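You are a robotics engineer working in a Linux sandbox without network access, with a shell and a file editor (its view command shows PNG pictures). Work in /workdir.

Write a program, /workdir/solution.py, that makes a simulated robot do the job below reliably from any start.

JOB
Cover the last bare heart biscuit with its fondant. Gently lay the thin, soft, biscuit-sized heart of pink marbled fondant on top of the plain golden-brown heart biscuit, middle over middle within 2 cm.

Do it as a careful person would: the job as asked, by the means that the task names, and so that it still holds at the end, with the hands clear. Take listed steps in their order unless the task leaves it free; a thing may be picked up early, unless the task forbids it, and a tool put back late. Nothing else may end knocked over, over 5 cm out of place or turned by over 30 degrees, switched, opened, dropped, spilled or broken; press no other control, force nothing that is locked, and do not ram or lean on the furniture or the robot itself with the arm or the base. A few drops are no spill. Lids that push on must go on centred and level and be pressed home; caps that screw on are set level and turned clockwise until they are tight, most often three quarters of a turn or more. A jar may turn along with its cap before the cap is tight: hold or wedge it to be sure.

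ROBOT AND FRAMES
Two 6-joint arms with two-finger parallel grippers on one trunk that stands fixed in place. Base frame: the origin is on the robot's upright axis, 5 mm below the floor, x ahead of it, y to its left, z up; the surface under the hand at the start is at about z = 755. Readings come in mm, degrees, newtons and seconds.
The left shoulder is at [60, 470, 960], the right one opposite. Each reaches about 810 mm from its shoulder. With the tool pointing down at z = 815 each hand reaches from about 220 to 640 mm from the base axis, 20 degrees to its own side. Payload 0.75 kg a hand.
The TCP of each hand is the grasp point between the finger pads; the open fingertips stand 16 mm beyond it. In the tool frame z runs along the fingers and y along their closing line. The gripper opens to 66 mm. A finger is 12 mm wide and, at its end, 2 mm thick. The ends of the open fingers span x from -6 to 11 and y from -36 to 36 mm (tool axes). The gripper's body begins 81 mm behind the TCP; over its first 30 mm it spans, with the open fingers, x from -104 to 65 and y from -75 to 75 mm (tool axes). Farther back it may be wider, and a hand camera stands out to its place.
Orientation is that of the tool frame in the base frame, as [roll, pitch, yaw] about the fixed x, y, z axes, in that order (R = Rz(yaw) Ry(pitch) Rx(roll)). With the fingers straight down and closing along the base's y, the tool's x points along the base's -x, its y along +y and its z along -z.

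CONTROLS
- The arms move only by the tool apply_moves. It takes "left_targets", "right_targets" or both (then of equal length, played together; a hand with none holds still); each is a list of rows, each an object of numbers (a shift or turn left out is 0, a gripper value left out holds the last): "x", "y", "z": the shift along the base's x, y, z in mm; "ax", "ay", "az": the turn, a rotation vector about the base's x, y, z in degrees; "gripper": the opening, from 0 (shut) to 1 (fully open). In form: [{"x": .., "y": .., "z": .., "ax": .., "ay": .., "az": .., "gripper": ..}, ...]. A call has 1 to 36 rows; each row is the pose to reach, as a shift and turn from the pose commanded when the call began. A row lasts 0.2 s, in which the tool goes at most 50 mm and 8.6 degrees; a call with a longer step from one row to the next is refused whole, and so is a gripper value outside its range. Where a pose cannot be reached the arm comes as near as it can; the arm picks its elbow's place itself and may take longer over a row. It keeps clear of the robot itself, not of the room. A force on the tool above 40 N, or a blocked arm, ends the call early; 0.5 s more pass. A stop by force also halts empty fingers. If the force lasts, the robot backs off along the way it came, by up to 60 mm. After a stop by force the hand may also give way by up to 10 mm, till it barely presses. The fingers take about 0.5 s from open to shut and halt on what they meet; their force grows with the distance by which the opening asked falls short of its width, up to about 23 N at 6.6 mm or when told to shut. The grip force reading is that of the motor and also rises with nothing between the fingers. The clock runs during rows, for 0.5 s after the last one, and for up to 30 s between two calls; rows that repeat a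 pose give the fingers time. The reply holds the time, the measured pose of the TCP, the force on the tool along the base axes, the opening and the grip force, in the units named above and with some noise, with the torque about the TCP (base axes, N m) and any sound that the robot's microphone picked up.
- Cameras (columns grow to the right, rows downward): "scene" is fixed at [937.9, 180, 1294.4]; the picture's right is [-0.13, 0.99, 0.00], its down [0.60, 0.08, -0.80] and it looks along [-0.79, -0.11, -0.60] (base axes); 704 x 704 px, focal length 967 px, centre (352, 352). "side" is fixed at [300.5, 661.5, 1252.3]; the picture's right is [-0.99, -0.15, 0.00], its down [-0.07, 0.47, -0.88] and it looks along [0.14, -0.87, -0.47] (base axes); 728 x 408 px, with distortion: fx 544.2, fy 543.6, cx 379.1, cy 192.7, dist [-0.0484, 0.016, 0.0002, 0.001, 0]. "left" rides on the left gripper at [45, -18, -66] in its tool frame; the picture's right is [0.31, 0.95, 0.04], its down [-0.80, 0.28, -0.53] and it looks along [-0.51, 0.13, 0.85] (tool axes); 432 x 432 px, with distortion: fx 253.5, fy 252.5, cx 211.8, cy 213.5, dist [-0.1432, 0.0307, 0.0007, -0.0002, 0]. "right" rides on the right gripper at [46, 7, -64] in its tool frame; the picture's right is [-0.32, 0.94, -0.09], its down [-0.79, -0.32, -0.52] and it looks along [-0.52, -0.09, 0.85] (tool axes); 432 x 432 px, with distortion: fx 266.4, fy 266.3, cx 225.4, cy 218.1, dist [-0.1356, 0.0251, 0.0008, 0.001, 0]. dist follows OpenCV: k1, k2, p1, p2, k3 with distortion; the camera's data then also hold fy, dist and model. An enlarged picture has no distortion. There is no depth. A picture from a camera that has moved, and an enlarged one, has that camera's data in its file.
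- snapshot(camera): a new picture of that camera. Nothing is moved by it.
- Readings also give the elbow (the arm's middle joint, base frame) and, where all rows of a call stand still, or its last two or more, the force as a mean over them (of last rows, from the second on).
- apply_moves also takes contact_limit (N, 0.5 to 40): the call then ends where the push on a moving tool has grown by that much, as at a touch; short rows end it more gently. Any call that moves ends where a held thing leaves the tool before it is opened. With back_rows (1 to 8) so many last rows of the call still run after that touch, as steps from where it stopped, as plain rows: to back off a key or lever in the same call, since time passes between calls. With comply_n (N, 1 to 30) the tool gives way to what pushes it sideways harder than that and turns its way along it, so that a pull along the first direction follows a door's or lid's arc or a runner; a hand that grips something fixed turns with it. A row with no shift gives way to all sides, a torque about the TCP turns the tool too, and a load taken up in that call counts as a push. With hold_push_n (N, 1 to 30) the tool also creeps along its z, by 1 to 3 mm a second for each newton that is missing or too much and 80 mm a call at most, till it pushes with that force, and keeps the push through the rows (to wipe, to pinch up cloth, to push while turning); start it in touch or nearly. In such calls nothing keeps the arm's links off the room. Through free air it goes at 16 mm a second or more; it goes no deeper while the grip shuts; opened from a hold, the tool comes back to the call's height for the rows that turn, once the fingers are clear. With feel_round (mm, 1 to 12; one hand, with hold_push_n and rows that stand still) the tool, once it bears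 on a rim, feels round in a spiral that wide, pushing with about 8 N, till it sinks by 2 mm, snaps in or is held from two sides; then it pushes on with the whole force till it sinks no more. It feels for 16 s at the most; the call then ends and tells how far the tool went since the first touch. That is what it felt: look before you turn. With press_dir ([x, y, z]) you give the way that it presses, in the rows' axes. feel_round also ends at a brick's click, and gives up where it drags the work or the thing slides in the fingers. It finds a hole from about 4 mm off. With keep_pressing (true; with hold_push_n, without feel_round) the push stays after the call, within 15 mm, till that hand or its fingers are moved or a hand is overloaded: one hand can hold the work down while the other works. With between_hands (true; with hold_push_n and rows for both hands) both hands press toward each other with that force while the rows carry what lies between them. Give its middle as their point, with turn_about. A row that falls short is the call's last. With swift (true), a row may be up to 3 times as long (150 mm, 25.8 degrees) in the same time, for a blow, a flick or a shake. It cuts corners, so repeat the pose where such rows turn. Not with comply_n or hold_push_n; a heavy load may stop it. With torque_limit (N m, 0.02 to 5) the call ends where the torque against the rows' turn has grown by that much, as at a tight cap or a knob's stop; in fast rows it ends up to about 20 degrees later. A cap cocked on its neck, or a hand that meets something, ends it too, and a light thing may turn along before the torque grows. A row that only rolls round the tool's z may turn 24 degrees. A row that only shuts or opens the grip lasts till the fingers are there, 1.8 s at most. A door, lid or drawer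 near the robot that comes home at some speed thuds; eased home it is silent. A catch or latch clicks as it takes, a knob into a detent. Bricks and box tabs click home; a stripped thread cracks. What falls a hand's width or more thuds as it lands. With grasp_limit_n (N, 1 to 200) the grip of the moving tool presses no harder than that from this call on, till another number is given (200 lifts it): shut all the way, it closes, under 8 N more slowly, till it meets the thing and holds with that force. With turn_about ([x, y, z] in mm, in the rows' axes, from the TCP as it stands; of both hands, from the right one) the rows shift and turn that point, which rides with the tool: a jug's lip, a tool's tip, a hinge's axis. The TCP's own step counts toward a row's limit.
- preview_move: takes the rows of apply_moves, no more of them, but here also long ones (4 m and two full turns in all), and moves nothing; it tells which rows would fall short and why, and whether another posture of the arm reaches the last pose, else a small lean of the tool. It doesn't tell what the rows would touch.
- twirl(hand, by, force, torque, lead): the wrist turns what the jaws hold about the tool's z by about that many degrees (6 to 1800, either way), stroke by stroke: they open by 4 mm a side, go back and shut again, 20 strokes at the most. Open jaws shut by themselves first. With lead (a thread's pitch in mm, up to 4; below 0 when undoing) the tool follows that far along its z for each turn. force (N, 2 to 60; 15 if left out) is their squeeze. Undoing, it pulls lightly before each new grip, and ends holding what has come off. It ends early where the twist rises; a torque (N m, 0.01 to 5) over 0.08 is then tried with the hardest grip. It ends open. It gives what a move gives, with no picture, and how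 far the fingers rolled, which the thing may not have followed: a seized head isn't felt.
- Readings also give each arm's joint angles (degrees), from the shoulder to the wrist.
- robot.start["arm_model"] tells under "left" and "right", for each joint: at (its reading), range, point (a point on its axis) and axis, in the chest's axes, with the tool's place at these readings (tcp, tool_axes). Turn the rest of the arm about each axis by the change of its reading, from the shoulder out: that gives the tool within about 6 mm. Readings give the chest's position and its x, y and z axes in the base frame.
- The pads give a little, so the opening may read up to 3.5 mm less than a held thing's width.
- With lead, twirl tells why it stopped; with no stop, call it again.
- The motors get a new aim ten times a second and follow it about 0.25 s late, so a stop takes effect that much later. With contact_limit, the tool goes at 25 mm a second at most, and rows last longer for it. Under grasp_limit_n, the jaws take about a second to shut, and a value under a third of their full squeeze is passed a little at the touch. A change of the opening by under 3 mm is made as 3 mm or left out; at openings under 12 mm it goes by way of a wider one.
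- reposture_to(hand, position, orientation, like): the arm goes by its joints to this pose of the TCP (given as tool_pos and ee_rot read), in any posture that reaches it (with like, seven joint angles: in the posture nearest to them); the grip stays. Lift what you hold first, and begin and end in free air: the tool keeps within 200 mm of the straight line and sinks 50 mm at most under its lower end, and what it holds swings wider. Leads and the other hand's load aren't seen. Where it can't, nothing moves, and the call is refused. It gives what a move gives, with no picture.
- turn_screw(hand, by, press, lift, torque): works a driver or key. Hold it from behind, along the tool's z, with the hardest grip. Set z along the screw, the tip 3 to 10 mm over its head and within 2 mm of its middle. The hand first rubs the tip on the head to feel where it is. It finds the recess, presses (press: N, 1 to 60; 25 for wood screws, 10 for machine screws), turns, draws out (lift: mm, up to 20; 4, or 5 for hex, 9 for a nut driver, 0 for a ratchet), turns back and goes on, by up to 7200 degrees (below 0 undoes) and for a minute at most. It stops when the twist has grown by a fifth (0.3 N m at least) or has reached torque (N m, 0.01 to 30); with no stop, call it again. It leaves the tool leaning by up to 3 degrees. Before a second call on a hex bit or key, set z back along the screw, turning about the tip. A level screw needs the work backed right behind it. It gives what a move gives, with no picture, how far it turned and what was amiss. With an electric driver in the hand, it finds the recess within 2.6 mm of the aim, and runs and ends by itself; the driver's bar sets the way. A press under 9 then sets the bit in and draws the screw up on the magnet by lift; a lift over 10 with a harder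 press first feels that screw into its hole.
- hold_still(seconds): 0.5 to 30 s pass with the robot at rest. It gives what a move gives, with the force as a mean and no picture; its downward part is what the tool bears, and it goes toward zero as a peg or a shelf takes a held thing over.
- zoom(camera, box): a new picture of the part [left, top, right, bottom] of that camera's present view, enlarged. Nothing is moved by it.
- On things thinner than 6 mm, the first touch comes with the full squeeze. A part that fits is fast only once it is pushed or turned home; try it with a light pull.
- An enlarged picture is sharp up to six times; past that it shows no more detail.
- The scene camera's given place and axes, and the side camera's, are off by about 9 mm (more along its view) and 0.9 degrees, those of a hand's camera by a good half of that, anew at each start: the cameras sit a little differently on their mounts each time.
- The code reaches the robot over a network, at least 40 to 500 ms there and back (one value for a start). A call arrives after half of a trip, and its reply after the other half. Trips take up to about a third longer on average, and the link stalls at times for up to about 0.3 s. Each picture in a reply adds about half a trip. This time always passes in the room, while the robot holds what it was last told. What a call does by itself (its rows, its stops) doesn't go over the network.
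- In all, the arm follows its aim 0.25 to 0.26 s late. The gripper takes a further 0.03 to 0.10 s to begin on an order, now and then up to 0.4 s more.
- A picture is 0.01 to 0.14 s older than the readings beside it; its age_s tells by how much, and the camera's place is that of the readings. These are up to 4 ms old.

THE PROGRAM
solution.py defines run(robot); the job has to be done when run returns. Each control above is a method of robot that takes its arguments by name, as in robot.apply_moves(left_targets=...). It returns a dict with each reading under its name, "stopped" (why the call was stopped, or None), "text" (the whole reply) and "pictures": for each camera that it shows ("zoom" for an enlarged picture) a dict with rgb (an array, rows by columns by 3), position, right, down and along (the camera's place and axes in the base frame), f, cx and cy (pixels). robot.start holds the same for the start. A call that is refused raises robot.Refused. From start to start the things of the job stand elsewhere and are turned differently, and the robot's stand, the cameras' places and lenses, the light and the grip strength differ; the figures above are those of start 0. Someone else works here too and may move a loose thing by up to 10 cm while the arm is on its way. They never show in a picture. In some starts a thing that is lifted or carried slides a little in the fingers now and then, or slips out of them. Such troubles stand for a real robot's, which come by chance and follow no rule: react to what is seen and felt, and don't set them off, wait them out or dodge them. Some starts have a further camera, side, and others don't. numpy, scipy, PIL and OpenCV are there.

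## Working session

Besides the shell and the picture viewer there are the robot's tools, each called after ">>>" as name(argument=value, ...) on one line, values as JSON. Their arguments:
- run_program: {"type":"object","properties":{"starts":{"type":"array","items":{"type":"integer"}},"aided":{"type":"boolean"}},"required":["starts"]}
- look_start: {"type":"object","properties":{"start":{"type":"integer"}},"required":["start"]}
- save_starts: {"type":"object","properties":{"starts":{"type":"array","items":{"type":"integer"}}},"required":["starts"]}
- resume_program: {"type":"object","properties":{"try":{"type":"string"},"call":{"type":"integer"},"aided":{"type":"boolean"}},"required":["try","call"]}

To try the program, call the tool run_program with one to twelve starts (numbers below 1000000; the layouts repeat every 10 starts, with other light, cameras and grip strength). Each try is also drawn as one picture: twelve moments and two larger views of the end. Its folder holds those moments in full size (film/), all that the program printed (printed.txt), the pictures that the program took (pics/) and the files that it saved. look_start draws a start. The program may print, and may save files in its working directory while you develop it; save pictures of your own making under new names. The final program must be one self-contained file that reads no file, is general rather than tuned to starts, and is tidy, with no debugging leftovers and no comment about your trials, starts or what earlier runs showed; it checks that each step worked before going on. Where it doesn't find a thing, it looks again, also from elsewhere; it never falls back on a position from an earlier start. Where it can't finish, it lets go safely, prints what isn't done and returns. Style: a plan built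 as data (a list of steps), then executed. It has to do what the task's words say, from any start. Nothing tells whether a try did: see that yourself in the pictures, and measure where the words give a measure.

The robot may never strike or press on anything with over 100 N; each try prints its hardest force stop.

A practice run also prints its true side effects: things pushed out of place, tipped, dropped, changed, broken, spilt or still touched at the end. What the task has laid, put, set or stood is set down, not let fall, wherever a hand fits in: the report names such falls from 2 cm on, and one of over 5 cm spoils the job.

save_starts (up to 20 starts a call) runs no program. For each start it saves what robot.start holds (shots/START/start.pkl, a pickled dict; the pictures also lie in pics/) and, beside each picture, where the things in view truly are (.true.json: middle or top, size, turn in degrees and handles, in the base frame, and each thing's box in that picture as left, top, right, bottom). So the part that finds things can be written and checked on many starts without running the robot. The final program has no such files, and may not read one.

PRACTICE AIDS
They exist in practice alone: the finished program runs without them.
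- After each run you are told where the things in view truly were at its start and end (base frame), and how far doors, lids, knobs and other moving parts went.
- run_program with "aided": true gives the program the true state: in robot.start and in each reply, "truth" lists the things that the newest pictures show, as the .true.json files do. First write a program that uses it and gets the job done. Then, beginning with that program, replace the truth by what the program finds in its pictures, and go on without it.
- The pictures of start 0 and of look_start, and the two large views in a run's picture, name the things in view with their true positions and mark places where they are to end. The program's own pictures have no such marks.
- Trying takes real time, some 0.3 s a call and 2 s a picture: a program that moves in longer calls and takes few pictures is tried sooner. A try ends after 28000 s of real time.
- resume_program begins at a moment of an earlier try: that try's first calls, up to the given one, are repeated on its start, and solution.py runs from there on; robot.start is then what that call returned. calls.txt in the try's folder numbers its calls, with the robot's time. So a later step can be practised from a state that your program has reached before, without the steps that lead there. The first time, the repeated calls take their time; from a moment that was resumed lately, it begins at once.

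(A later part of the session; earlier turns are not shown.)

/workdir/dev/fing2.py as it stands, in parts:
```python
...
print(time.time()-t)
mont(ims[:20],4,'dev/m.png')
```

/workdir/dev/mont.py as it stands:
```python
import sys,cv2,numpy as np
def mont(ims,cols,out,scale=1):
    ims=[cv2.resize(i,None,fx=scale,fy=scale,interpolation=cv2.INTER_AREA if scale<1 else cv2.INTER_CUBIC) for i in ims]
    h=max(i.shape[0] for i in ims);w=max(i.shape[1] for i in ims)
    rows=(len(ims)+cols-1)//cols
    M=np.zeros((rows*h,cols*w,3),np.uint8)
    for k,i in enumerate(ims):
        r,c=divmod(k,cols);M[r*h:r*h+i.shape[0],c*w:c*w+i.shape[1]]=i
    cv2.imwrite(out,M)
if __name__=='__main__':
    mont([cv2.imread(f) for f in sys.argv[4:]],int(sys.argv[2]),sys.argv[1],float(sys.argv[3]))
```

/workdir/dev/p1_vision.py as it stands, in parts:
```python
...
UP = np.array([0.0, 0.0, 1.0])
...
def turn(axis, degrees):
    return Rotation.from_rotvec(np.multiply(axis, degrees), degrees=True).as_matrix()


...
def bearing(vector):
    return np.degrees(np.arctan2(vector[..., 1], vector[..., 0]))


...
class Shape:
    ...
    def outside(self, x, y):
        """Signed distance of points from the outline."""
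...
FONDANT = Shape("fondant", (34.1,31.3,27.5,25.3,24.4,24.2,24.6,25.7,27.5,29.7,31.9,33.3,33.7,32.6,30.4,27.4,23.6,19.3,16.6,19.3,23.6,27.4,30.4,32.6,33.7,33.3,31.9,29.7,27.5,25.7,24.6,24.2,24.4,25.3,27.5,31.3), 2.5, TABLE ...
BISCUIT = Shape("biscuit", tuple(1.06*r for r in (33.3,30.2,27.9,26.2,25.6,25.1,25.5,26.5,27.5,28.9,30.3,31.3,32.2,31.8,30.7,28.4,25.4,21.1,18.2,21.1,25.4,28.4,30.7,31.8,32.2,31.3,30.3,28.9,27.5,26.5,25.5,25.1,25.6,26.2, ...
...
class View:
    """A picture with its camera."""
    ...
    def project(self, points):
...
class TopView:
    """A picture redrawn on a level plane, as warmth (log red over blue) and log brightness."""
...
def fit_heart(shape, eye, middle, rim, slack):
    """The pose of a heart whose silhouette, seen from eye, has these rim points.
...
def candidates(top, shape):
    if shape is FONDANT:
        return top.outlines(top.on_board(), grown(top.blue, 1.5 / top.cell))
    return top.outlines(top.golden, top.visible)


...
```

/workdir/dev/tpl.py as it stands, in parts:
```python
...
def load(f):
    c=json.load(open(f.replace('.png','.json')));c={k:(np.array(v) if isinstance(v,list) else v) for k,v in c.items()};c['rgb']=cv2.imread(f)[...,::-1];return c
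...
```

>>> run_program(starts=[0,1,4,13,18,19], aided=true)

```text
start 0: the program ran to its end; ended at 50 s after 24 calls; force stops 0; side effects: none; picture: runs/008_start0/film.png
truly, at the start (base frame, mm): fondant heart middle [559.0, 58.0, 764.0]; plain heart biscuit middle [483.0, 80.0, 776.0], turned -9.0 degrees; stitching wheel middle [293.0, -69.0, 760.0], turned -85.0 degrees; toothed wheel middle [286.0, 2.0, 759.0], turned to -0.0 degrees (shut 0.0, open 360.0); phone stand middle [426.0, -168.0, 977.0], turned 19.0 degrees; teddy bear biscuit middle [422.0, 223.0, 776.0], turned 96.0 degrees; water pot middle [342.0, 269.0, 772.0], turned 98.0 degrees; teddy bear biscuit middle [461.0, 272.0, 776.0], turned 96.0 degrees; cooling rack middle [445.0, 164.0, 764.0], turned 49.0 degrees; teddy bear biscuit middle [468.0, 182.0, 776.0], turned 96.0 degrees; teddy bear biscuit middle [510.0, 229.0, 776.0], turned 96.0 degrees; water brush middle [408.0, 429.0, 760.0], turned 52.0 degrees; teddy bear biscuit middle [591.0, 233.0, 776.0], turned 96.0 degrees; lustre dust pot middle [526.0, 408.0, 761.0], turned 152.0 degrees; fondant smoother middle [513.0, -306.0, 779.0], turned 62.0 degrees; fondant board middle [633.0, 24.0, 759.0], turned 33.0 degrees
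truly, at the end (base frame, mm): fondant heart middle [559.0, 58.0, 764.0]; plain heart biscuit middle [483.0, 80.0, 776.0], turned -9.0 degrees; fondant board middle [633.0, 24.0, 759.0], turned 33.0 degrees; teddy bear biscuit middle [468.0, 182.0, 776.0], turned 96.0 degrees; cooling rack middle [445.0, 164.0, 764.0], turned 49.0 degrees; teddy bear biscuit middle [591.0, 233.0, 776.0], turned 96.0 degrees; teddy bear biscuit middle [510.0, 229.0, 776.0], turned 96.0 degrees; teddy bear biscuit middle [422.0, 223.0, 776.0], turned 96.0 degrees; teddy bear biscuit middle [461.0, 272.0, 776.0], turned 96.0 degrees; teddy bear cutter middle [660.0, -172.0, 763.0], turned 61.0 degrees; heart cutter middle [753.0, -119.0, 765.0], turned 144.0 degrees; phone stand middle [426.0, -168.0, 977.0], turned 19.0 degrees; toothed wheel middle [286.0, 2.0, 759.0], turned to -0.0 degrees (shut 0.0, open 360.0); stitching wheel middle [293.0, -69.0, 760.0], turned -85.0 degrees; water pot middle [342.0, 269.0, 772.0], turned 98.0 degrees; rolling pin middle [834.0, 193.0, 768.0], turned -83.0 degrees
truly, parts that move: toothed wheel turns from 0 (shut) to 360 (open) degrees: -0 at the start, -0 to -0 on the way, -0 at the end
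cam 1.6 -1.3 -2.4 0.7472484881490584 0.17308807
tilt 0
  miss -3.1 3.5 -11.9 0.5 1.6 -0.0 lag 0.5 0.5 -1.3 -0.7 0.4 0.2 Fz -2.5
  miss 0.5 0.7 -0.7 -0.1 -0.3 -0.0 lag 0.5 0.9 -1.4 -0.7 0.7 0.6 Fz 5.1
b0 err 3.4 11.0 -2.3 yaw -85.8 n -2.8 -1.2 0.83 0.93 0.50 h 41.9
  miss -1.7 -1.7 -0.3 0.5 1.2 -0.1 lag 0.4 -3.2 1.7 -0.9 -2.1 0.4 Fz -2.7
b80 err 4.3 11.6 0.0 yaw -85.1 n 0.3 -8.5 1.00 0.97 0.40 h 41.2
  miss 1.1 1.9 0.3 1.5 -0.6 -0.2 lag -0.2 -3.7 2.7 0.3 -3.1 -0.1 Fz -2.1
b160 err 6.5 11.6 -0.8 yaw -85.1 n -0.0 -1.8 0.83 0.96 0.54 h 41.4
  miss -2.3 -3.0 0.9 -1.1 0.7 -0.2 lag 0.2 -0.9 1.5 -0.7 -2.3 0.8 Fz 2.2
  miss 2.4 2.2 -1.1 0.0 -2.4 0.4 lag -0.4 -1.5 -1.6 0.7 0.9 -0.2 Fz -2.83
b-80 err 3.7 10.1 -0.0 yaw -84.8 n -0.2 3.2 0.64 0.91 0.38 h 38.4
  miss -1.4 -0.6 7.5 0.8 0.8 -0.3 lag -0.3 -2.2 1.3 1.1 -1.8 -0.1 Fz -3.9
b-160 err 7.4 11.6 2.3 yaw -86.0 n 3.9 1.0 0.81 0.97 0.39 h 44.3
  miss 3.0 -1.9 -5.8 -1.4 -0.8 0.4 lag -0.3 0.7 -1.6 0.6 0.7 -0.4 Fz 4.0
tilt 18
  miss -1.7 1.6 -2.3 -0.5 0.8 -0.4 lag 0.0 1.1 -2.8 -0.6 1.2 0.6 Fz 3.9
f45 err 0.6 5.8 -4.0 yaw -173.9 n 3.4 -3.7 1.00 0.99 0.33 h 46.7
  miss -0.8 1.8 -1.1 -0.1 0.3 0.1 lag 0.2 1.4 -2.7 -1.2 1.4 1.1 Fz 5.3
f22 err 0.9 4.5 -4.2 yaw -174.0 n 3.3 -3.6 0.86 0.99 0.34 h 20.8
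  miss 1.2 -1.0 0.7 0.0 -0.1 -0.0 lag 0.5 1.0 -2.7 -1.1 1.0 1.0 Fz 4.6
f8 err 1.8 4.0 -3.5 yaw -172.9 n 1.8 -1.3 0.67 0.99 0.33 h 8.0

start 1: the program crashed; ended at 16 s after 8 calls; force stops 1, the hardest at 40 N; side effects: none; picture: runs/008_start1/film.png
truly, at the start (base frame, mm): fondant heart middle [574.0, 1.0, 749.0]; plain heart biscuit middle [503.0, 31.0, 761.0], turned -91.0 degrees; phone stand middle [452.0, -207.0, 971.0], turned 45.0 degrees; stitching wheel middle [301.0, -122.0, 745.0], turned -98.0 degrees; toothed wheel middle [310.0, -51.0, 744.0], turned to -0.0 degrees (shut 0.0, open 360.0); teddy bear biscuit middle [435.0, 165.0, 761.0], turned 96.0 degrees; water pot middle [314.0, 172.0, 756.0], turned 141.0 degrees; teddy bear biscuit middle [473.0, 215.0, 761.0], turned 96.0 degrees; teddy bear biscuit middle [481.0, 124.0, 761.0], turned 96.0 degrees; cooling rack middle [459.0, 106.0, 749.0], turned 50.0 degrees; teddy bear biscuit middle [523.0, 172.0, 761.0], turned 96.0 degrees; water brush middle [390.0, 309.0, 745.0], turned 74.0 degrees; fondant board middle [648.0, -33.0, 743.0], turned 34.0 degrees; teddy bear biscuit middle [604.0, 177.0, 761.0], turned 96.0 degrees; fondant smoother middle [541.0, -378.0, 764.0], turned 74.0 degrees; lustre dust pot middle [582.0, 346.0, 745.0], turned 117.0 degrees
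truly, at the end (base frame, mm): fondant heart middle [574.0, 1.0, 749.0]; plain heart biscuit middle [503.0, 31.0, 761.0], turned -91.0 degrees; cooling rack middle [459.0, 106.0, 749.0], turned 50.0 degrees; teddy bear biscuit middle [481.0, 124.0, 761.0], turned 96.0 degrees; teddy bear biscuit middle [523.0, 172.0, 761.0], turned 96.0 degrees; teddy bear biscuit middle [435.0, 165.0, 761.0], turned 96.0 degrees; fondant board middle [648.0, -33.0, 743.0], turned 34.0 degrees; teddy bear biscuit middle [604.0, 177.0, 761.0], turned 96.0 degrees; teddy bear biscuit middle [473.0, 215.0, 761.0], turned 96.0 degrees; toothed wheel middle [310.0, -51.0, 744.0], turned to -0.0 degrees (shut 0.0, open 360.0); phone stand middle [452.0, -207.0, 971.0], turned 45.0 degrees; water pot middle [314.0, 172.0, 756.0], turned 141.0 degrees; stitching wheel middle [301.0, -122.0, 745.0], turned -98.0 degrees; water brush middle [390.0, 309.0, 745.0], turned 74.0 degrees; lustre dust pot middle [582.0, 346.0, 745.0], turned 117.0 degrees; heart cutter middle [784.0, -161.0, 750.0], turned 108.0 degrees
truly, parts that move: toothed wheel turns from 0 (shut) to 360 (open) degrees: -0 at the start, -0 to -0 on the way, -0 at the end
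cam 2.6 1.3 -5.9 0.8386028332121773 0.056579113
tilt 11
  miss -5.1 3.4 -13.1 0.3 1.5 -0.1 lag 0.4 1.4 -3.2 -0.8 1.6 0.3 Fz -1.5
  miss 1.7 0.4 0.8 -0.1 0.1 -0.2 lag 0.6 1.1 -1.4 -1.3 0.4 1.0 Fz 5.8
b0 err 5.1 8.7 -1.4 yaw -169.0 n 5.0 0.8 0.94 0.87 0.43 h 41.6
Traceback (most recent call last):
  File "solution.py", line 406, in run
    go(B+40*UP,R@turn(UP,roll))
    ~~^^^^^^^^^^^^^^^^^^^^^^^^^
  File "solution.py", line 396, in go
    a.move(P,R,**k);print('  miss',f1(a.tip-P),f1(rotvec(a.rotation@R.T)),'lag',f1(a.aim-a.joints),'Fz',a.force[2])
    ~~~~~~^^^^^^^^^
  File "solution.py", line 348, in move
    self.play(aims[1:] + aims[-1:] * rest, opening)
    ~~~~~~~~~^^^^^^^^^^^^^^^^^^^^^^^^^^^^^^^^^^^^^^
  File "solution.py", line 329, in play
    raise Halted(reply["stopped"])
<run_path>.Halted: stopped in row 15 (left hand): the force on the tool passed its limit at 40 N (the readings are from after the stop); the commanded pose is now the measured one

start 4: the program ran to its end; ended at 54 s after 24 calls; force stops 0; side effects: none; picture: runs/008_start4/film.png
truly, at the start (base frame, mm): fondant heart middle [581.0, 9.0, 756.0]; plain heart biscuit middle [500.0, 38.0, 769.0], turned 18.0 degrees; teddy bear biscuit middle [444.0, 175.0, 769.0], turned 96.0 degrees; water pot middle [323.0, 214.0, 764.0], turned 94.0 degrees; cooling rack middle [467.0, 115.0, 757.0], turned 49.0 degrees; teddy bear biscuit middle [490.0, 134.0, 769.0], turned 96.0 degrees; teddy bear biscuit middle [483.0, 224.0, 769.0], turned 96.0 degrees; phone stand arm middle [447.0, -267.0, 1179.0], turned to 0.0 degrees (shut 0.0, open 170.0); teddy bear biscuit middle [532.0, 181.0, 769.0], turned 96.0 degrees; phone stand middle [458.0, -186.0, 957.0],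 turned 20.0 degrees; water brush middle [466.0, 354.0, 752.0], turned 4.0 degrees; teddy bear biscuit middle [613.0, 185.0, 769.0], turned 96.0 degrees; stitching wheel middle [315.0, -112.0, 753.0], turned -66.0 degrees; toothed wheel middle [287.0, -47.0, 752.0], turned to -0.0 degrees (shut 0.0, open 360.0); lustre dust pot middle [546.0, 419.0, 753.0], turned 116.0 degrees; dusting brush middle [637.0, 364.0, 752.0], turned 120.0 degrees
truly, at the end (base frame, mm): fondant heart middle [581.0, 9.0, 756.0]; plain heart biscuit middle [500.0, 38.0, 769.0], turned 18.0 degrees; fondant board middle [655.0, -25.0, 751.0], turned 33.0 degrees; teddy bear biscuit middle [490.0, 134.0, 769.0], turned 96.0 degrees; cooling rack middle [467.0, 115.0, 757.0], turned 49.0 degrees; teddy bear biscuit middle [532.0, 181.0, 769.0], turned 96.0 degrees; teddy bear biscuit middle [613.0, 185.0, 769.0], turned 96.0 degrees; teddy bear biscuit middle [444.0, 175.0, 769.0], turned 96.0 degrees; phone stand middle [458.0, -186.0, 957.0], turned 20.0 degrees; teddy bear biscuit middle [483.0, 224.0, 769.0], turned 96.0 degrees; heart cutter middle [778.0, -144.0, 758.0], turned 102.0 degrees; phone stand arm middle [447.0, -267.0, 1179.0], turned to 0.0 degrees (shut 0.0, open 170.0); teddy bear cutter middle [756.0, -204.0, 756.0], turned 100.0 degrees; stitching wheel middle [315.0, -112.0, 753.0], turned -66.0 degrees; toothed wheel middle [287.0, -47.0, 752.0], turned to -0.0 degrees (shut 0.0, open 360.0); water pot middle [323.0, 214.0, 764.0], turned 94.0 degrees
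truly, parts that move: phone stand arm turns from 0 (shut) to 170 (open) degrees: 0 at the start, 0 to 0 on the way, 0 at the end; toothed wheel turns from 0 (shut) to 360 (open) degrees: -0 at the start, -0 to -0 on the way, -0 at the end
cam -2.8 3.5 8.4 0.8268844301936019 0.10732031
tilt 10
  miss -4.6 1.3 -10.8 0.3 1.5 -0.3 lag 0.2 0.7 -1.3 -0.7 0.4 0.2 Fz -0.8
  miss 1.0 1.5 -1.7 0.1 -0.1 0.1 lag 0.3 0.7 -0.8 -0.8 0.2 0.5 Fz 5.3
b0 err -0.7 0.3 0.1 yaw -59.0 n -3.6 -2.7 0.97 0.99 0.49 h 38.0
  miss 1.3 -1.5 3.9 0.5 1.0 0.1 lag 0.4 -3.9 4.3 -1.2 -3.9 0.3 Fz -4.9
b80 err 0.6 1.9 1.5 yaw -59.8 n 3.8 -2.5 0.92 0.95 0.40 h 42.4
  miss -2.6 2.4 -4.0 1.5 -0.1 0.1 lag -0.3 -4.1 4.1 0.4 -4.4 -0.6 Fz -6.5
b160 err 0.9 2.1 0.2 yaw -61.6 n 1.0 -0.7 0.72 0.99 0.34 h 35.7
  miss 1.3 -0.7 0.6 -1.2 0.7 -0.7 lag 0.3 -1.6 3.2 -1.2 -3.5 1.2 Fz 3.7
  miss 2.9 2.8 0.6 0.2 -2.7 0.6 lag -0.1 -1.9 -0.4 0.8 -0.1 -0.2 Fz -6.49
b-80 err -0.2 1.4 0.9 yaw -59.9 n -4.0 0.6 0.92 0.96 0.51 h 39.3
  miss -2.4 -4.3 13.6 0.6 0.2 -0.2 lag -0.4 -2.1 2.8 1.5 -3.5 -0.5 Fz -1.2
b-160 err 1.7 1.3 0.2 yaw -61.5 n -1.1 1.2 0.75 0.88 0.36 h 53.3
  miss 2.2 -0.2 -11.4 -1.3 -0.4 0.5 lag -0.3 0.5 -0.7 0.8 0.1 -0.9 Fz 3.0
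tilt 35
  miss -0.6 1.0 -2.7 -0.5 0.7 -0.5 lag 0.1 0.4 -1.0 -1.2 0.3 1.0 Fz 4.6
f45 err 1.0 -0.5 1.8 yaw -175.9 n 2.0 0.2 1.00 0.98 0.37 h 40.4
  miss -1.6 1.3 -0.5 0.2 0.4 -0.6 lag 0.5 0.7 -1.6 -2.3 0.1 2.4 Fz 4.8
f22 err 1.0 -0.0 1.6 yaw -175.7 n 1.8 0.4 0.97 0.97 0.42 h 21.6
  miss 1.6 -0.9 1.5 -0.0 -0.4 -0.0 lag 0.5 0.5 -1.0 -1.9 0.0 2.2 Fz 5.2
f8 err 0.9 0.1 1.2 yaw -175.7 n 0.8 0.3 0.83 0.90 0.36 h 9.9

start 13: the program ran to its end; ended at 52 s after 24 calls; force stops 0; side effects: none; picture: runs/008_start13/film.png
truly, at the start (base frame, mm): fondant heart middle [590.0, 34.0, 758.0]; plain heart biscuit middle [501.0, 38.0, 770.0], turned -72.0 degrees; phone stand middle [448.0, -175.0, 970.0], turned 18.0 degrees; stitching wheel middle [317.0, -103.0, 754.0], turned -82.0 degrees; toothed wheel middle [308.0, -32.0, 753.0], turned to -0.0 degrees (shut 0.0, open 360.0); water pot middle [356.0, 212.0, 765.0], turned 96.0 degrees; teddy bear biscuit middle [453.0, 199.0, 770.0], turned 96.0 degrees; phone stand arm middle [435.0, -261.0, 1204.0], turned to 0.0 degrees (shut 0.0, open 170.0); cooling rack middle [476.0, 139.0, 758.0], turned 49.0 degrees; teddy bear biscuit middle [499.0, 158.0, 770.0], turned 96.0 degrees; teddy bear biscuit middle [491.0, 248.0, 770.0], turned 96.0 degrees; teddy bear biscuit middle [541.0, 205.0, 770.0], turned 96.0 degrees; water brush middle [412.0, 350.0, 754.0], turned 52.0 degrees; fondant smoother middle [557.0, -322.0, 773.0], turned 100.0 degrees; teddy bear biscuit middle [622.0, 209.0, 770.0], turned 96.0 degrees; fondant board middle [664.0, 0.0, 752.0], turned 33.0 degrees
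truly, at the end (base frame, mm): fondant heart middle [590.0, 34.0, 758.0]; plain heart biscuit middle [501.0, 38.0, 770.0], turned -72.0 degrees; fondant board middle [664.0, 0.0, 752.0], turned 33.0 degrees; teddy bear biscuit middle [499.0, 158.0, 770.0], turned 96.0 degrees; cooling rack middle [476.0, 139.0, 758.0], turned 49.0 degrees; teddy bear biscuit middle [622.0, 209.0, 770.0], turned 96.0 degrees; teddy bear biscuit middle [541.0, 205.0, 770.0], turned 96.0 degrees; teddy bear biscuit middle [453.0, 199.0, 770.0], turned 96.0 degrees; teddy bear biscuit middle [491.0, 248.0, 770.0], turned 96.0 degrees; phone stand middle [448.0, -175.0, 970.0], turned 18.0 degrees; heart cutter middle [796.0, -128.0, 759.0], turned 72.0 degrees; teddy bear cutter middle [761.0, -180.0, 757.0], turned 62.0 degrees; phone stand arm middle [435.0, -261.0, 1204.0], turned to 0.0 degrees (shut 0.0, open 170.0); toothed wheel middle [308.0, -32.0, 753.0], turned to -0.0 degrees (shut 0.0, open 360.0); water pot middle [356.0, 212.0, 765.0], turned 96.0 degrees; stitching wheel middle [317.0, -103.0, 754.0], turned -82.0 degrees
truly, parts that move: toothed wheel turns from 0 (shut) to 360 (open) degrees: -0 at the start, -0 to -0 on the way, -0 at the end; phone stand arm turns from 0 (shut) to 170 (open) degrees: 0 at the start, 0 to 0 on the way, 0 at the end
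cam -1.5 -0.6 0.6 0.8400510873898467 0.13337612
tilt 10
  miss -3.9 3.6 -12.5 0.3 1.6 -0.1 lag 0.2 1.0 -2.2 -0.8 0.9 0.4 Fz -2.4
  miss -0.4 1.0 -4.1 -0.1 0.2 -0.0 lag 0.6 1.0 -2.2 -1.3 1.0 0.8 Fz 4.1
b0 err 3.9 -13.0 0.2 yaw -145.1 n -0.5 4.3 0.69 0.95 0.47 h 36.7
  miss 1.1 -1.1 3.9 1.1 0.7 -0.2 lag 0.5 -3.8 3.3 -1.1 -3.5 0.6 Fz -2.1
b80 err 1.8 -12.2 5.5 yaw -149.4 n -1.6 2.2 0.53 0.81 0.39 h 38.9
  miss -1.6 1.5 -0.1 1.0 -0.7 0.3 lag -0.3 -3.3 2.4 0.6 -3.2 -0.5 Fz -5.9
b160 err 2.1 -14.1 1.2 yaw -147.4 n -2.2 1.9 0.75 0.88 0.46 h 39.3
  miss 0.1 -1.3 0.1 -1.0 1.1 0.0 lag 0.2 -1.3 2.5 -1.1 -3.2 0.5 Fz -0.5
  miss 2.5 1.5 -1.9 -0.3 -2.8 0.1 lag -0.2 -1.5 -1.7 0.6 1.2 -0.3 Fz -5.88
b-80 err 2.4 -13.3 4.2 yaw -146.8 n 3.0 2.8 0.92 0.92 0.43 h 34.6
  miss -2.0 -1.4 16.1 1.1 0.2 -0.4 lag -0.3 -1.6 1.6 1.5 -2.4 -0.5 Fz -3.3
b-160 err 4.0 -14.6 1.1 yaw -146.5 n -1.6 -0.1 0.89 0.90 0.51 h 55.1
  miss 0.7 -0.5 -13.2 -1.3 -0.3 0.4 lag -0.3 1.2 -2.6 0.7 1.1 -0.8 Fz 0.5
tilt 31
  miss -0.6 -0.6 -1.6 -0.7 1.1 -0.7 lag 0.1 0.7 -1.7 -1.5 0.3 1.0 Fz 2.2
f45 err 0.1 -11.5 7.0 yaw -173.3 n -0.1 1.6 1.00 0.98 0.34 h 36.6
  miss -1.1 2.6 -1.3 0.3 0.1 -0.1 lag 0.5 1.2 -2.9 -1.7 1.3 1.5 Fz 3.8
f22 err -1.1 -11.6 7.3 yaw -173.3 n -0.0 1.5 0.94 0.98 0.36 h 20.6
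  miss 3.2 -2.3 3.0 -0.5 -0.6 0.1 lag 0.5 0.9 -1.9 -1.5 0.8 1.3 Fz 3.1
f8 err -1.4 -11.7 7.0 yaw -171.8 n -1.2 2.0 0.83 0.96 0.35 h 11.1

start 18: the program ran to its end; ended at 50 s after 24 calls; force stops 0; side effects: none; picture: runs/008_start18/film.png
truly, at the start (base frame, mm): fondant heart middle [556.0, 62.0, 754.0]; plain heart biscuit middle [428.0, 24.0, 767.0], turned 164.0 degrees; phone stand middle [401.0, -162.0, 972.0], turned 24.0 degrees; stitching wheel middle [275.0, -43.0, 750.0], turned -92.0 degrees; toothed wheel middle [278.0, 29.0, 749.0], turned to -0.0 degrees (shut 0.0, open 360.0); teddy bear biscuit middle [419.0, 228.0, 767.0], turned 95.0 degrees; cooling rack middle [442.0, 168.0, 755.0], turned 49.0 degrees; water pot middle [316.0, 269.0, 762.0], turned 106.0 degrees; teddy bear biscuit middle [465.0, 187.0, 767.0], turned 95.0 degrees; teddy bear biscuit middle [458.0, 277.0, 767.0], turned 95.0 degrees; teddy bear biscuit middle [507.0, 234.0, 767.0], turned 95.0 degrees; fondant smoother middle [521.0, -299.0, 770.0], turned 87.0 degrees; ball tool middle [591.0, -253.0, 751.0], turned 95.0 degrees; teddy bear biscuit middle [589.0, 238.0, 767.0], turned 95.0 degrees; water brush middle [402.0, 405.0, 750.0], turned 55.0 degrees; fondant board middle [630.0, 28.0, 749.0], turned 33.0 degrees
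truly, at the end (base frame, mm): fondant heart middle [556.0, 62.0, 754.0]; plain heart biscuit middle [405.0, 113.0, 767.0], turned 162.0 degrees; fondant board middle [630.0, 28.0, 749.0], turned 33.0 degrees; teddy bear biscuit middle [465.0, 187.0, 767.0], turned 95.0 degrees; cooling rack middle [442.0, 168.0, 755.0], turned 49.0 degrees; teddy bear biscuit middle [507.0, 234.0, 767.0], turned 95.0 degrees; teddy bear biscuit middle [589.0, 238.0, 767.0], turned 95.0 degrees; teddy bear biscuit middle [419.0, 228.0, 767.0], turned 95.0 degrees; teddy bear biscuit middle [458.0, 277.0, 767.0], turned 95.0 degrees; phone stand middle [401.0, -162.0, 972.0], turned 24.0 degrees; heart cutter middle [767.0, -94.0, 756.0], turned 56.0 degrees; teddy bear cutter middle [704.0, -164.0, 754.0], turned 107.0 degrees; toothed wheel middle [278.0, 29.0, 749.0], turned to -0.0 degrees (shut 0.0, open 360.0); stitching wheel middle [275.0, -43.0, 750.0], turned -92.0 degrees; water pot middle [316.0, 269.0, 762.0], turned 106.0 degrees; ball tool middle [591.0, -253.0, 751.0], turned 95.0 degrees
truly, parts that move: toothed wheel turns from 0 (shut) to 360 (open) degrees: -0 at the start, -0 to -0 on the way, -0 at the end
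cam 0.5 4.3 -0.3 0.8952128630041499 0.074944496
tilt 0
  miss -2.5 4.7 -10.1 0.4 1.2 0.2 lag 0.2 1.4 -2.8 -0.8 1.3 0.1 Fz -1.4
  miss -1.8 -1.2 -2.0 0.0 0.1 -0.1 lag 0.3 1.3 -1.9 -0.9 0.9 0.3 Fz 5.0
b0 err -15.3 40.9 0.3 yaw 82.8 n 0.3 5.8 1.00 0.94 0.51 h 33.3
  miss 1.0 0.9 -0.6 1.3 1.2 -0.1 lag 0.5 -3.9 3.1 -1.1 -3.3 0.4 Fz -7.3
b80 none
  miss -0.6 1.2 -0.7 0.9 -1.0 0.2 lag -0.3 -3.6 2.4 0.6 -3.0 -0.6 Fz -5.2
b160 err -30.7 106.6 -42.0 yaw 54.2 n 6.0 20.0 0.64 0.87 0.45 h 42.0
  miss -0.1 -1.4 2.8 -1.0 1.0 -0.2 lag 0.2 -1.1 2.0 -0.8 -2.8 0.6 Fz 2.8
  miss 1.9 0.9 -2.3 -0.5 -2.4 -0.2 lag -0.2 -1.5 -1.6 0.4 0.9 0.1 Fz -4.06
b-80 none
  miss -2.0 -0.4 8.0 1.2 0.3 0.1 lag -0.3 -2.0 1.0 1.2 -1.6 -0.4 Fz -3.6
b-160 none
  miss 0.7 -1.9 -7.5 -1.3 -0.3 0.3 lag -0.4 0.9 -2.2 0.6 1.5 -0.7 Fz 3.3
tilt 17
  miss -0.3 0.8 1.0 -0.8 0.8 -0.4 lag 0.1 1.1 -2.4 -0.9 0.7 0.5 Fz 1.5
f45 err -1.0 1.6 1.4 yaw -176.1 n 3.1 -0.4 1.00 0.99 0.29 h 44.5
  miss -0.6 1.4 0.3 0.1 0.2 -0.4 lag 0.5 1.4 -2.0 -1.5 0.7 1.4 Fz 5.4
f22 err -0.7 2.2 1.5 yaw -175.7 n 3.1 -0.4 0.94 1.00 0.34 h 22.2
  miss -2.3 1.5 -6.0 0.8 0.5 0.2 lag 0.4 0.7 -1.6 -1.1 0.1 0.9 Fz 4.9
f8 none

start 19: the program ran to its end; ended at 53 s after 24 calls; force stops 0; side effects: none; picture: runs/008_start19/film.png
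truly, at the start (base frame, mm): fondant heart middle [560.0, -25.0, 757.0]; plain heart biscuit middle [441.0, 10.0, 769.0], turned -179.0 degrees; phone stand middle [390.0, -259.0, 955.0], turned 28.0 degrees; stitching wheel middle [292.0, -116.0, 753.0], turned -62.0 degrees; phone stand arm middle [391.0, -340.0, 1175.0], turned to 0.0 degrees (shut 0.0, open 170.0); water pot middle [349.0, 179.0, 764.0], turned 128.0 degrees; toothed wheel middle [259.0, -52.0, 752.0], turned to -0.0 degrees (shut 0.0, open 360.0); teddy bear biscuit middle [430.0, 145.0, 769.0], turned 93.0 degrees; cooling rack middle [450.0, 85.0, 757.0], turned 47.0 degrees; teddy bear biscuit middle [474.0, 102.0, 769.0], turned 93.0 degrees; teddy bear biscuit middle [470.0, 193.0, 769.0], turned 93.0 degrees; teddy bear biscuit middle [518.0, 148.0, 769.0], turned 93.0 degrees; phone clamp middle [388.0, -439.0, 1168.0], slid to -0.0 (shut 0.0, open 24.0); water brush middle [430.0, 317.0, 753.0], turned 16.0 degrees; teddy bear biscuit middle [599.0, 149.0, 769.0], turned 93.0 degrees; fondant smoother middle [496.0, -391.0, 772.0], turned 88.0 degrees
truly, at the end (base frame, mm): fondant heart middle [560.0, -25.0, 757.0]; plain heart biscuit middle [441.0, 10.0, 769.0], turned -179.0 degrees; fondant board middle [633.0, -62.0, 751.0], turned 31.0 degrees; teddy bear biscuit middle [474.0, 102.0, 769.0], turned 93.0 degrees; cooling rack middle [450.0, 85.0, 757.0], turned 47.0 degrees; teddy bear biscuit middle [518.0, 148.0, 769.0], turned 93.0 degrees; teddy bear biscuit middle [599.0, 149.0, 769.0], turned 93.0 degrees; teddy bear biscuit middle [430.0, 145.0, 769.0], turned 93.0 degrees; teddy bear biscuit middle [470.0, 193.0, 769.0], turned 93.0 degrees; teddy bear cutter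 middle [684.0, -229.0, 756.0], turned 84.0 degrees; phone stand middle [390.0, -259.0, 955.0], turned 28.0 degrees; phone stand arm middle [391.0, -340.0, 1175.0], turned to 0.0 degrees (shut 0.0, open 170.0); heart cutter middle [756.0, -209.0, 758.0], turned 67.0 degrees; stitching wheel middle [292.0, -116.0, 753.0], turned -62.0 degrees; water pot middle [349.0, 179.0, 764.0], turned 128.0 degrees; phone clamp middle [388.0, -439.0, 1168.0], slid to -0.0 (shut 0.0, open 24.0)
truly, parts that move: phone stand arm turns from 0 (shut) to 170 (open) degrees: 0 at the start, 0 to 0 on the way, 0 at the end; toothed wheel turns from 0 (shut) to 360 (open) degrees: -0 at the start, -0 to -0 on the way, -0 at the end; phone clamp slides from 0 (shut) to 24 (open) mm: -0 at the start, -0 to -0 on the way, -0 at the end
cam -2.2 5.8 2.2 0.9131343500904051 0.14507806
tilt 5
  miss -3.4 6.0 -11.7 0.5 1.7 -0.1 lag 0.3 1.5 -3.0 -0.9 1.2 0.5 Fz -1.3
  miss 0.7 -0.5 -0.9 -0.2 -0.1 -0.0 lag 0.7 1.4 -2.2 -1.3 0.9 0.9 Fz 4.5
b0 err -5.1 -1.4 0.2 yaw 105.0 n -0.7 -0.1 0.94 0.97 0.39 h 38.8
  miss -1.3 -0.3 0.2 1.4 0.8 0.1 lag 0.5 -3.2 2.0 -1.0 -2.8 0.3 Fz -2.3
b80 err -3.8 -1.0 0.4 yaw 105.9 n 2.1 -4.4 0.78 0.99 0.35 h 39.7
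  miss -0.1 -0.5 1.7 0.9 -1.0 0.1 lag -0.4 -3.3 2.5 0.8 -3.3 -0.6 Fz -2.9
b160 err -3.4 -1.4 -4.4 yaw 106.5 n 1.6 0.3 0.50 0.98 0.40 h 46.1
  miss 0.8 -0.3 -0.6 -1.0 1.4 -0.1 lag 0.3 -1.3 2.4 -1.0 -3.2 0.7 Fz -0.4
  miss 2.6 2.2 -0.4 -0.5 -2.9 0.1 lag -0.1 -1.1 -2.2 0.7 1.2 -0.1 Fz -4.95
b-80 err -5.4 -0.6 0.4 yaw 105.9 n -0.7 5.5 0.97 0.99 0.42 h 39.1
  miss -4.9 -0.8 -1.8 2.1 1.3 -0.1 lag -0.3 -0.8 1.9 1.4 -2.5 -0.6 Fz 1.0
b-160 err -3.9 -1.6 3.1 yaw 105.6 n 0.6 2.8 0.58 0.86 0.33 h 35.1
  miss 3.8 -3.3 3.8 -2.6 -1.4 0.1 lag -0.3 1.4 -2.7 0.7 1.4 -0.6 Fz 3.5
tilt 38
  miss -1.2 1.5 -4.1 -0.3 1.4 -0.6 lag 0.2 1.0 -2.4 -2.1 0.6 1.8 Fz 4.2
f45 err 3.6 5.3 0.4 yaw -175.0 n 3.7 1.2 1.00 0.99 0.37 h 40.0
  miss -0.9 2.0 -1.2 0.3 0.1 -0.2 lag 0.3 1.3 -2.1 -2.4 0.7 2.4 Fz 4.7
f22 err 5.3 6.6 0.8 yaw -174.7 n 3.9 1.6 0.97 0.97 0.41 h 20.3
  miss 0.3 -1.2 1.6 -0.0 -0.0 -0.1 lag 0.2 1.1 -2.4 -2.1 0.2 2.2 Fz 6.0
f8 err 5.8 7.0 0.6 yaw -173.3 n 2.5 2.0 0.78 0.95 0.39 h 9.7
```

```bash
cd /workdir; cat > dev/t_tpl.py <<'E'
import json,pickle,glob,sys,cv2,time
sys.path.insert(0,'dev')
import p1_vision as V
from p1_vision import *
from mont import mont
from dataclasses import replace
np.set_printoptions(precision=1,suppress=True,linewidth=200)
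D=[]
for f in sorted(glob.glob('runs/008*/data.pkl')):
    for d in pickle.load(open(f,'rb')):
        v=View.__new__(View);v.__dict__=d['view'];d['v']=v;d['f']=f[9:-9]
        if '18' in f and d['tag'][0]=='b':continue
        if d['tag']=='f8':continue
        D.append(d)
ims=[]
for sh0 in(FONDANT,BISCUIT):
    S=[]
    for d in D:
        if d['shape']!=sh0.name:continue
        top=TopView(d['v'],d['P'],70,.5);cs=list(candidates(top,sh0))
        m,r=min(cs,key=lambda c:np.linalg.norm(c[0]-d['P']));S.append((d,m,r))
        if sh0 is BISCUIT and d['f'] in('start13','start19'):
            im=(255*(d['v'].rgb[...,::-1]/255.)**.6).astype(np.uint8).copy()
            for q in d['v'].project(r):cv2.circle(im,tuple(np.round(q).astype(int)),1,(0,0,255),-1)
            ims.append(cv2.resize(im,(300,300)) if d['tag']=='scene' else im[:300,70:370])
    for th in((2.,2.5,3.) if sh0 is FONDANT else (2,3,4,5)):
        sh=replace(sh0,thickness=th)
        for it in range(4):
            A=[];b=[];zs=[];rms=[]
            for d,m,r in S:
                h=fit_heart(sh,d['v'].position,m,r,(20,.5) if d['tag']=='scene' else (8,3))
                if d['tag']!='scene':zs.append(h.middle[2]-d['P'][2])
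                rms.append([h.rms,h.agree])
                ax=np.cross(UP,h.normal);fr=turn(ax/np.linalg.norm(ax),np.degrees(np.arcsin(np.linalg.norm(ax))))@turn(UP,h.yaw)
                o=(d['v'].position-h.middle)@fr;l=(r-d['v'].position)@fr
                P=[(o+l*((z-o[2])/l[:,2:]))[:,:2] for z in(0,-sh.thickness)];M=[sh.outside(*p.T) for p in P]
                p=np.where((M[0]<M[1])[:,None],P[0],P[1]);ok=np.abs(np.minimum(*M))<(2 if it<2 else 1);p=p[ok]
                a=bearing(p)%360/10;i=a.astype(int);w=a-i;X=np.zeros((len(p),36));X[range(len(p)),i%36]=1-w;X[range(len(p)),(i+1)%36]=w
                k=2 if d['tag']=='scene' else 1
                A.append(X*k);b.append(np.hypot(*p.T)*k)
            rad=np.linalg.lstsq(np.vstack(A),np.hstack(b),rcond=None)[0]
            sh=replace(sh,radii=tuple(rad.round(1).tolist()))
        print(sh.name,th,np.mean(rms,0).round(3).tolist(),'z',np.mean(zs).round(2),np.std(zs).round(2),sh.radii)
ims.append(cv2.resize(cv2.imread(sorted(glob.glob('runs/008_start1/film/*'))[-1]),(300,300)))
mont(ims,7,'dev/m.png')
E
python3 dev/t_tpl.py
```

```text
fondant 2.0 [0.219, 1.0] z 0.75 3.61 (35.1, 32.0, 27.3, 25.6, 24.7, 24.3, 24.7, 25.6, 27.3, 29.5, 31.9, 33.2, 33.4, 32.4, 30.0, 26.7, 22.6, 18.3, 15.7, 19.9, 24.2, 27.5, 30.5, 32.9, 34.0, 33.8, 32.2, 29.8, 27.6, 25.7, 24.5, 23.8, 23.9, 24.8, 27.1, 30.3)
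fondant 2.5 [0.22, 1.0] z 0.73 3.61 (35.2, 31.9, 27.2, 25.6, 24.7, 24.3, 24.7, 25.6, 27.3, 29.6, 31.9, 33.3, 33.4, 32.4, 30.0, 26.6, 22.4, 18.1, 15.6, 19.8, 24.2, 27.5, 30.5, 32.9, 34.0, 33.8, 32.2, 29.8, 27.5, 25.7, 24.5, 23.8, 23.8, 24.8, 27.1, 30.3)
fondant 3.0 [0.227, 1.0] z 0.68 3.62 (35.2, 31.7, 27.2, 25.6, 24.6, 24.3, 24.6, 25.6, 27.3, 29.5, 31.9, 33.3, 33.5, 32.4, 30.0, 26.6, 22.4, 18.1, 15.5, 19.6, 24.1, 27.5, 30.5, 32.9, 34.1, 33.9, 32.3, 29.8, 27.5, 25.7, 24.5, 23.8, 23.8, 24.8, 27.1, 30.3)
biscuit 2 [0.332, 0.99] z 0.21 1.51 (34.4, 31.3, 29.0, 27.5, 27.0, 26.9, 27.3, 28.3, 29.6, 31.4, 32.9, 34.1, 34.3, 33.6, 32.0, 29.7, 26.9, 22.5, 18.5, 22.0, 26.2, 29.6, 32.4, 34.5, 35.3, 34.8, 33.7, 31.7, 29.5, 27.7, 26.5, 26.1, 26.5, 27.5, 29.2, 31.6)
biscuit 3 [0.327, 0.991] z 0.18 1.41 (34.7, 31.4, 29.0, 27.5, 27.1, 27.0, 27.4, 28.3, 29.6, 31.5, 32.9, 34.1, 34.3, 33.6, 32.0, 29.8, 26.9, 22.4, 18.3, 21.7, 26.1, 29.6, 32.4, 34.5, 35.3, 34.8, 33.8, 31.8, 29.5, 27.7, 26.5, 26.1, 26.5, 27.5, 29.2, 31.6)
biscuit 4 [0.327, 0.99] z 0.31 1.32 (34.9, 31.4, 29.0, 27.5, 27.0, 26.9, 27.3, 28.3, 29.6, 31.4, 32.8, 34.0, 34.2, 33.5, 32.0, 29.8, 26.9, 22.2, 18.2, 21.4, 25.9, 29.6, 32.5, 34.6, 35.3, 34.9, 33.8, 31.8, 29.5, 27.7, 26.5, 26.1, 26.5, 27.5, 29.2, 31.6)
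biscuit 5 [0.333, 0.989] z 0.46 1.29 (35.1, 31.5, 29.1, 27.6, 27.1, 26.9, 27.3, 28.2, 29.5, 31.4, 32.7, 33.9, 34.1, 33.5, 31.9, 29.8, 26.9, 22.0, 18.1, 21.0, 25.6, 29.4, 32.4, 34.5, 35.3, 34.9, 33.8, 31.8, 29.5, 27.7, 26.5, 26.1, 26.5, 27.5, 29.2, 31.5)
```

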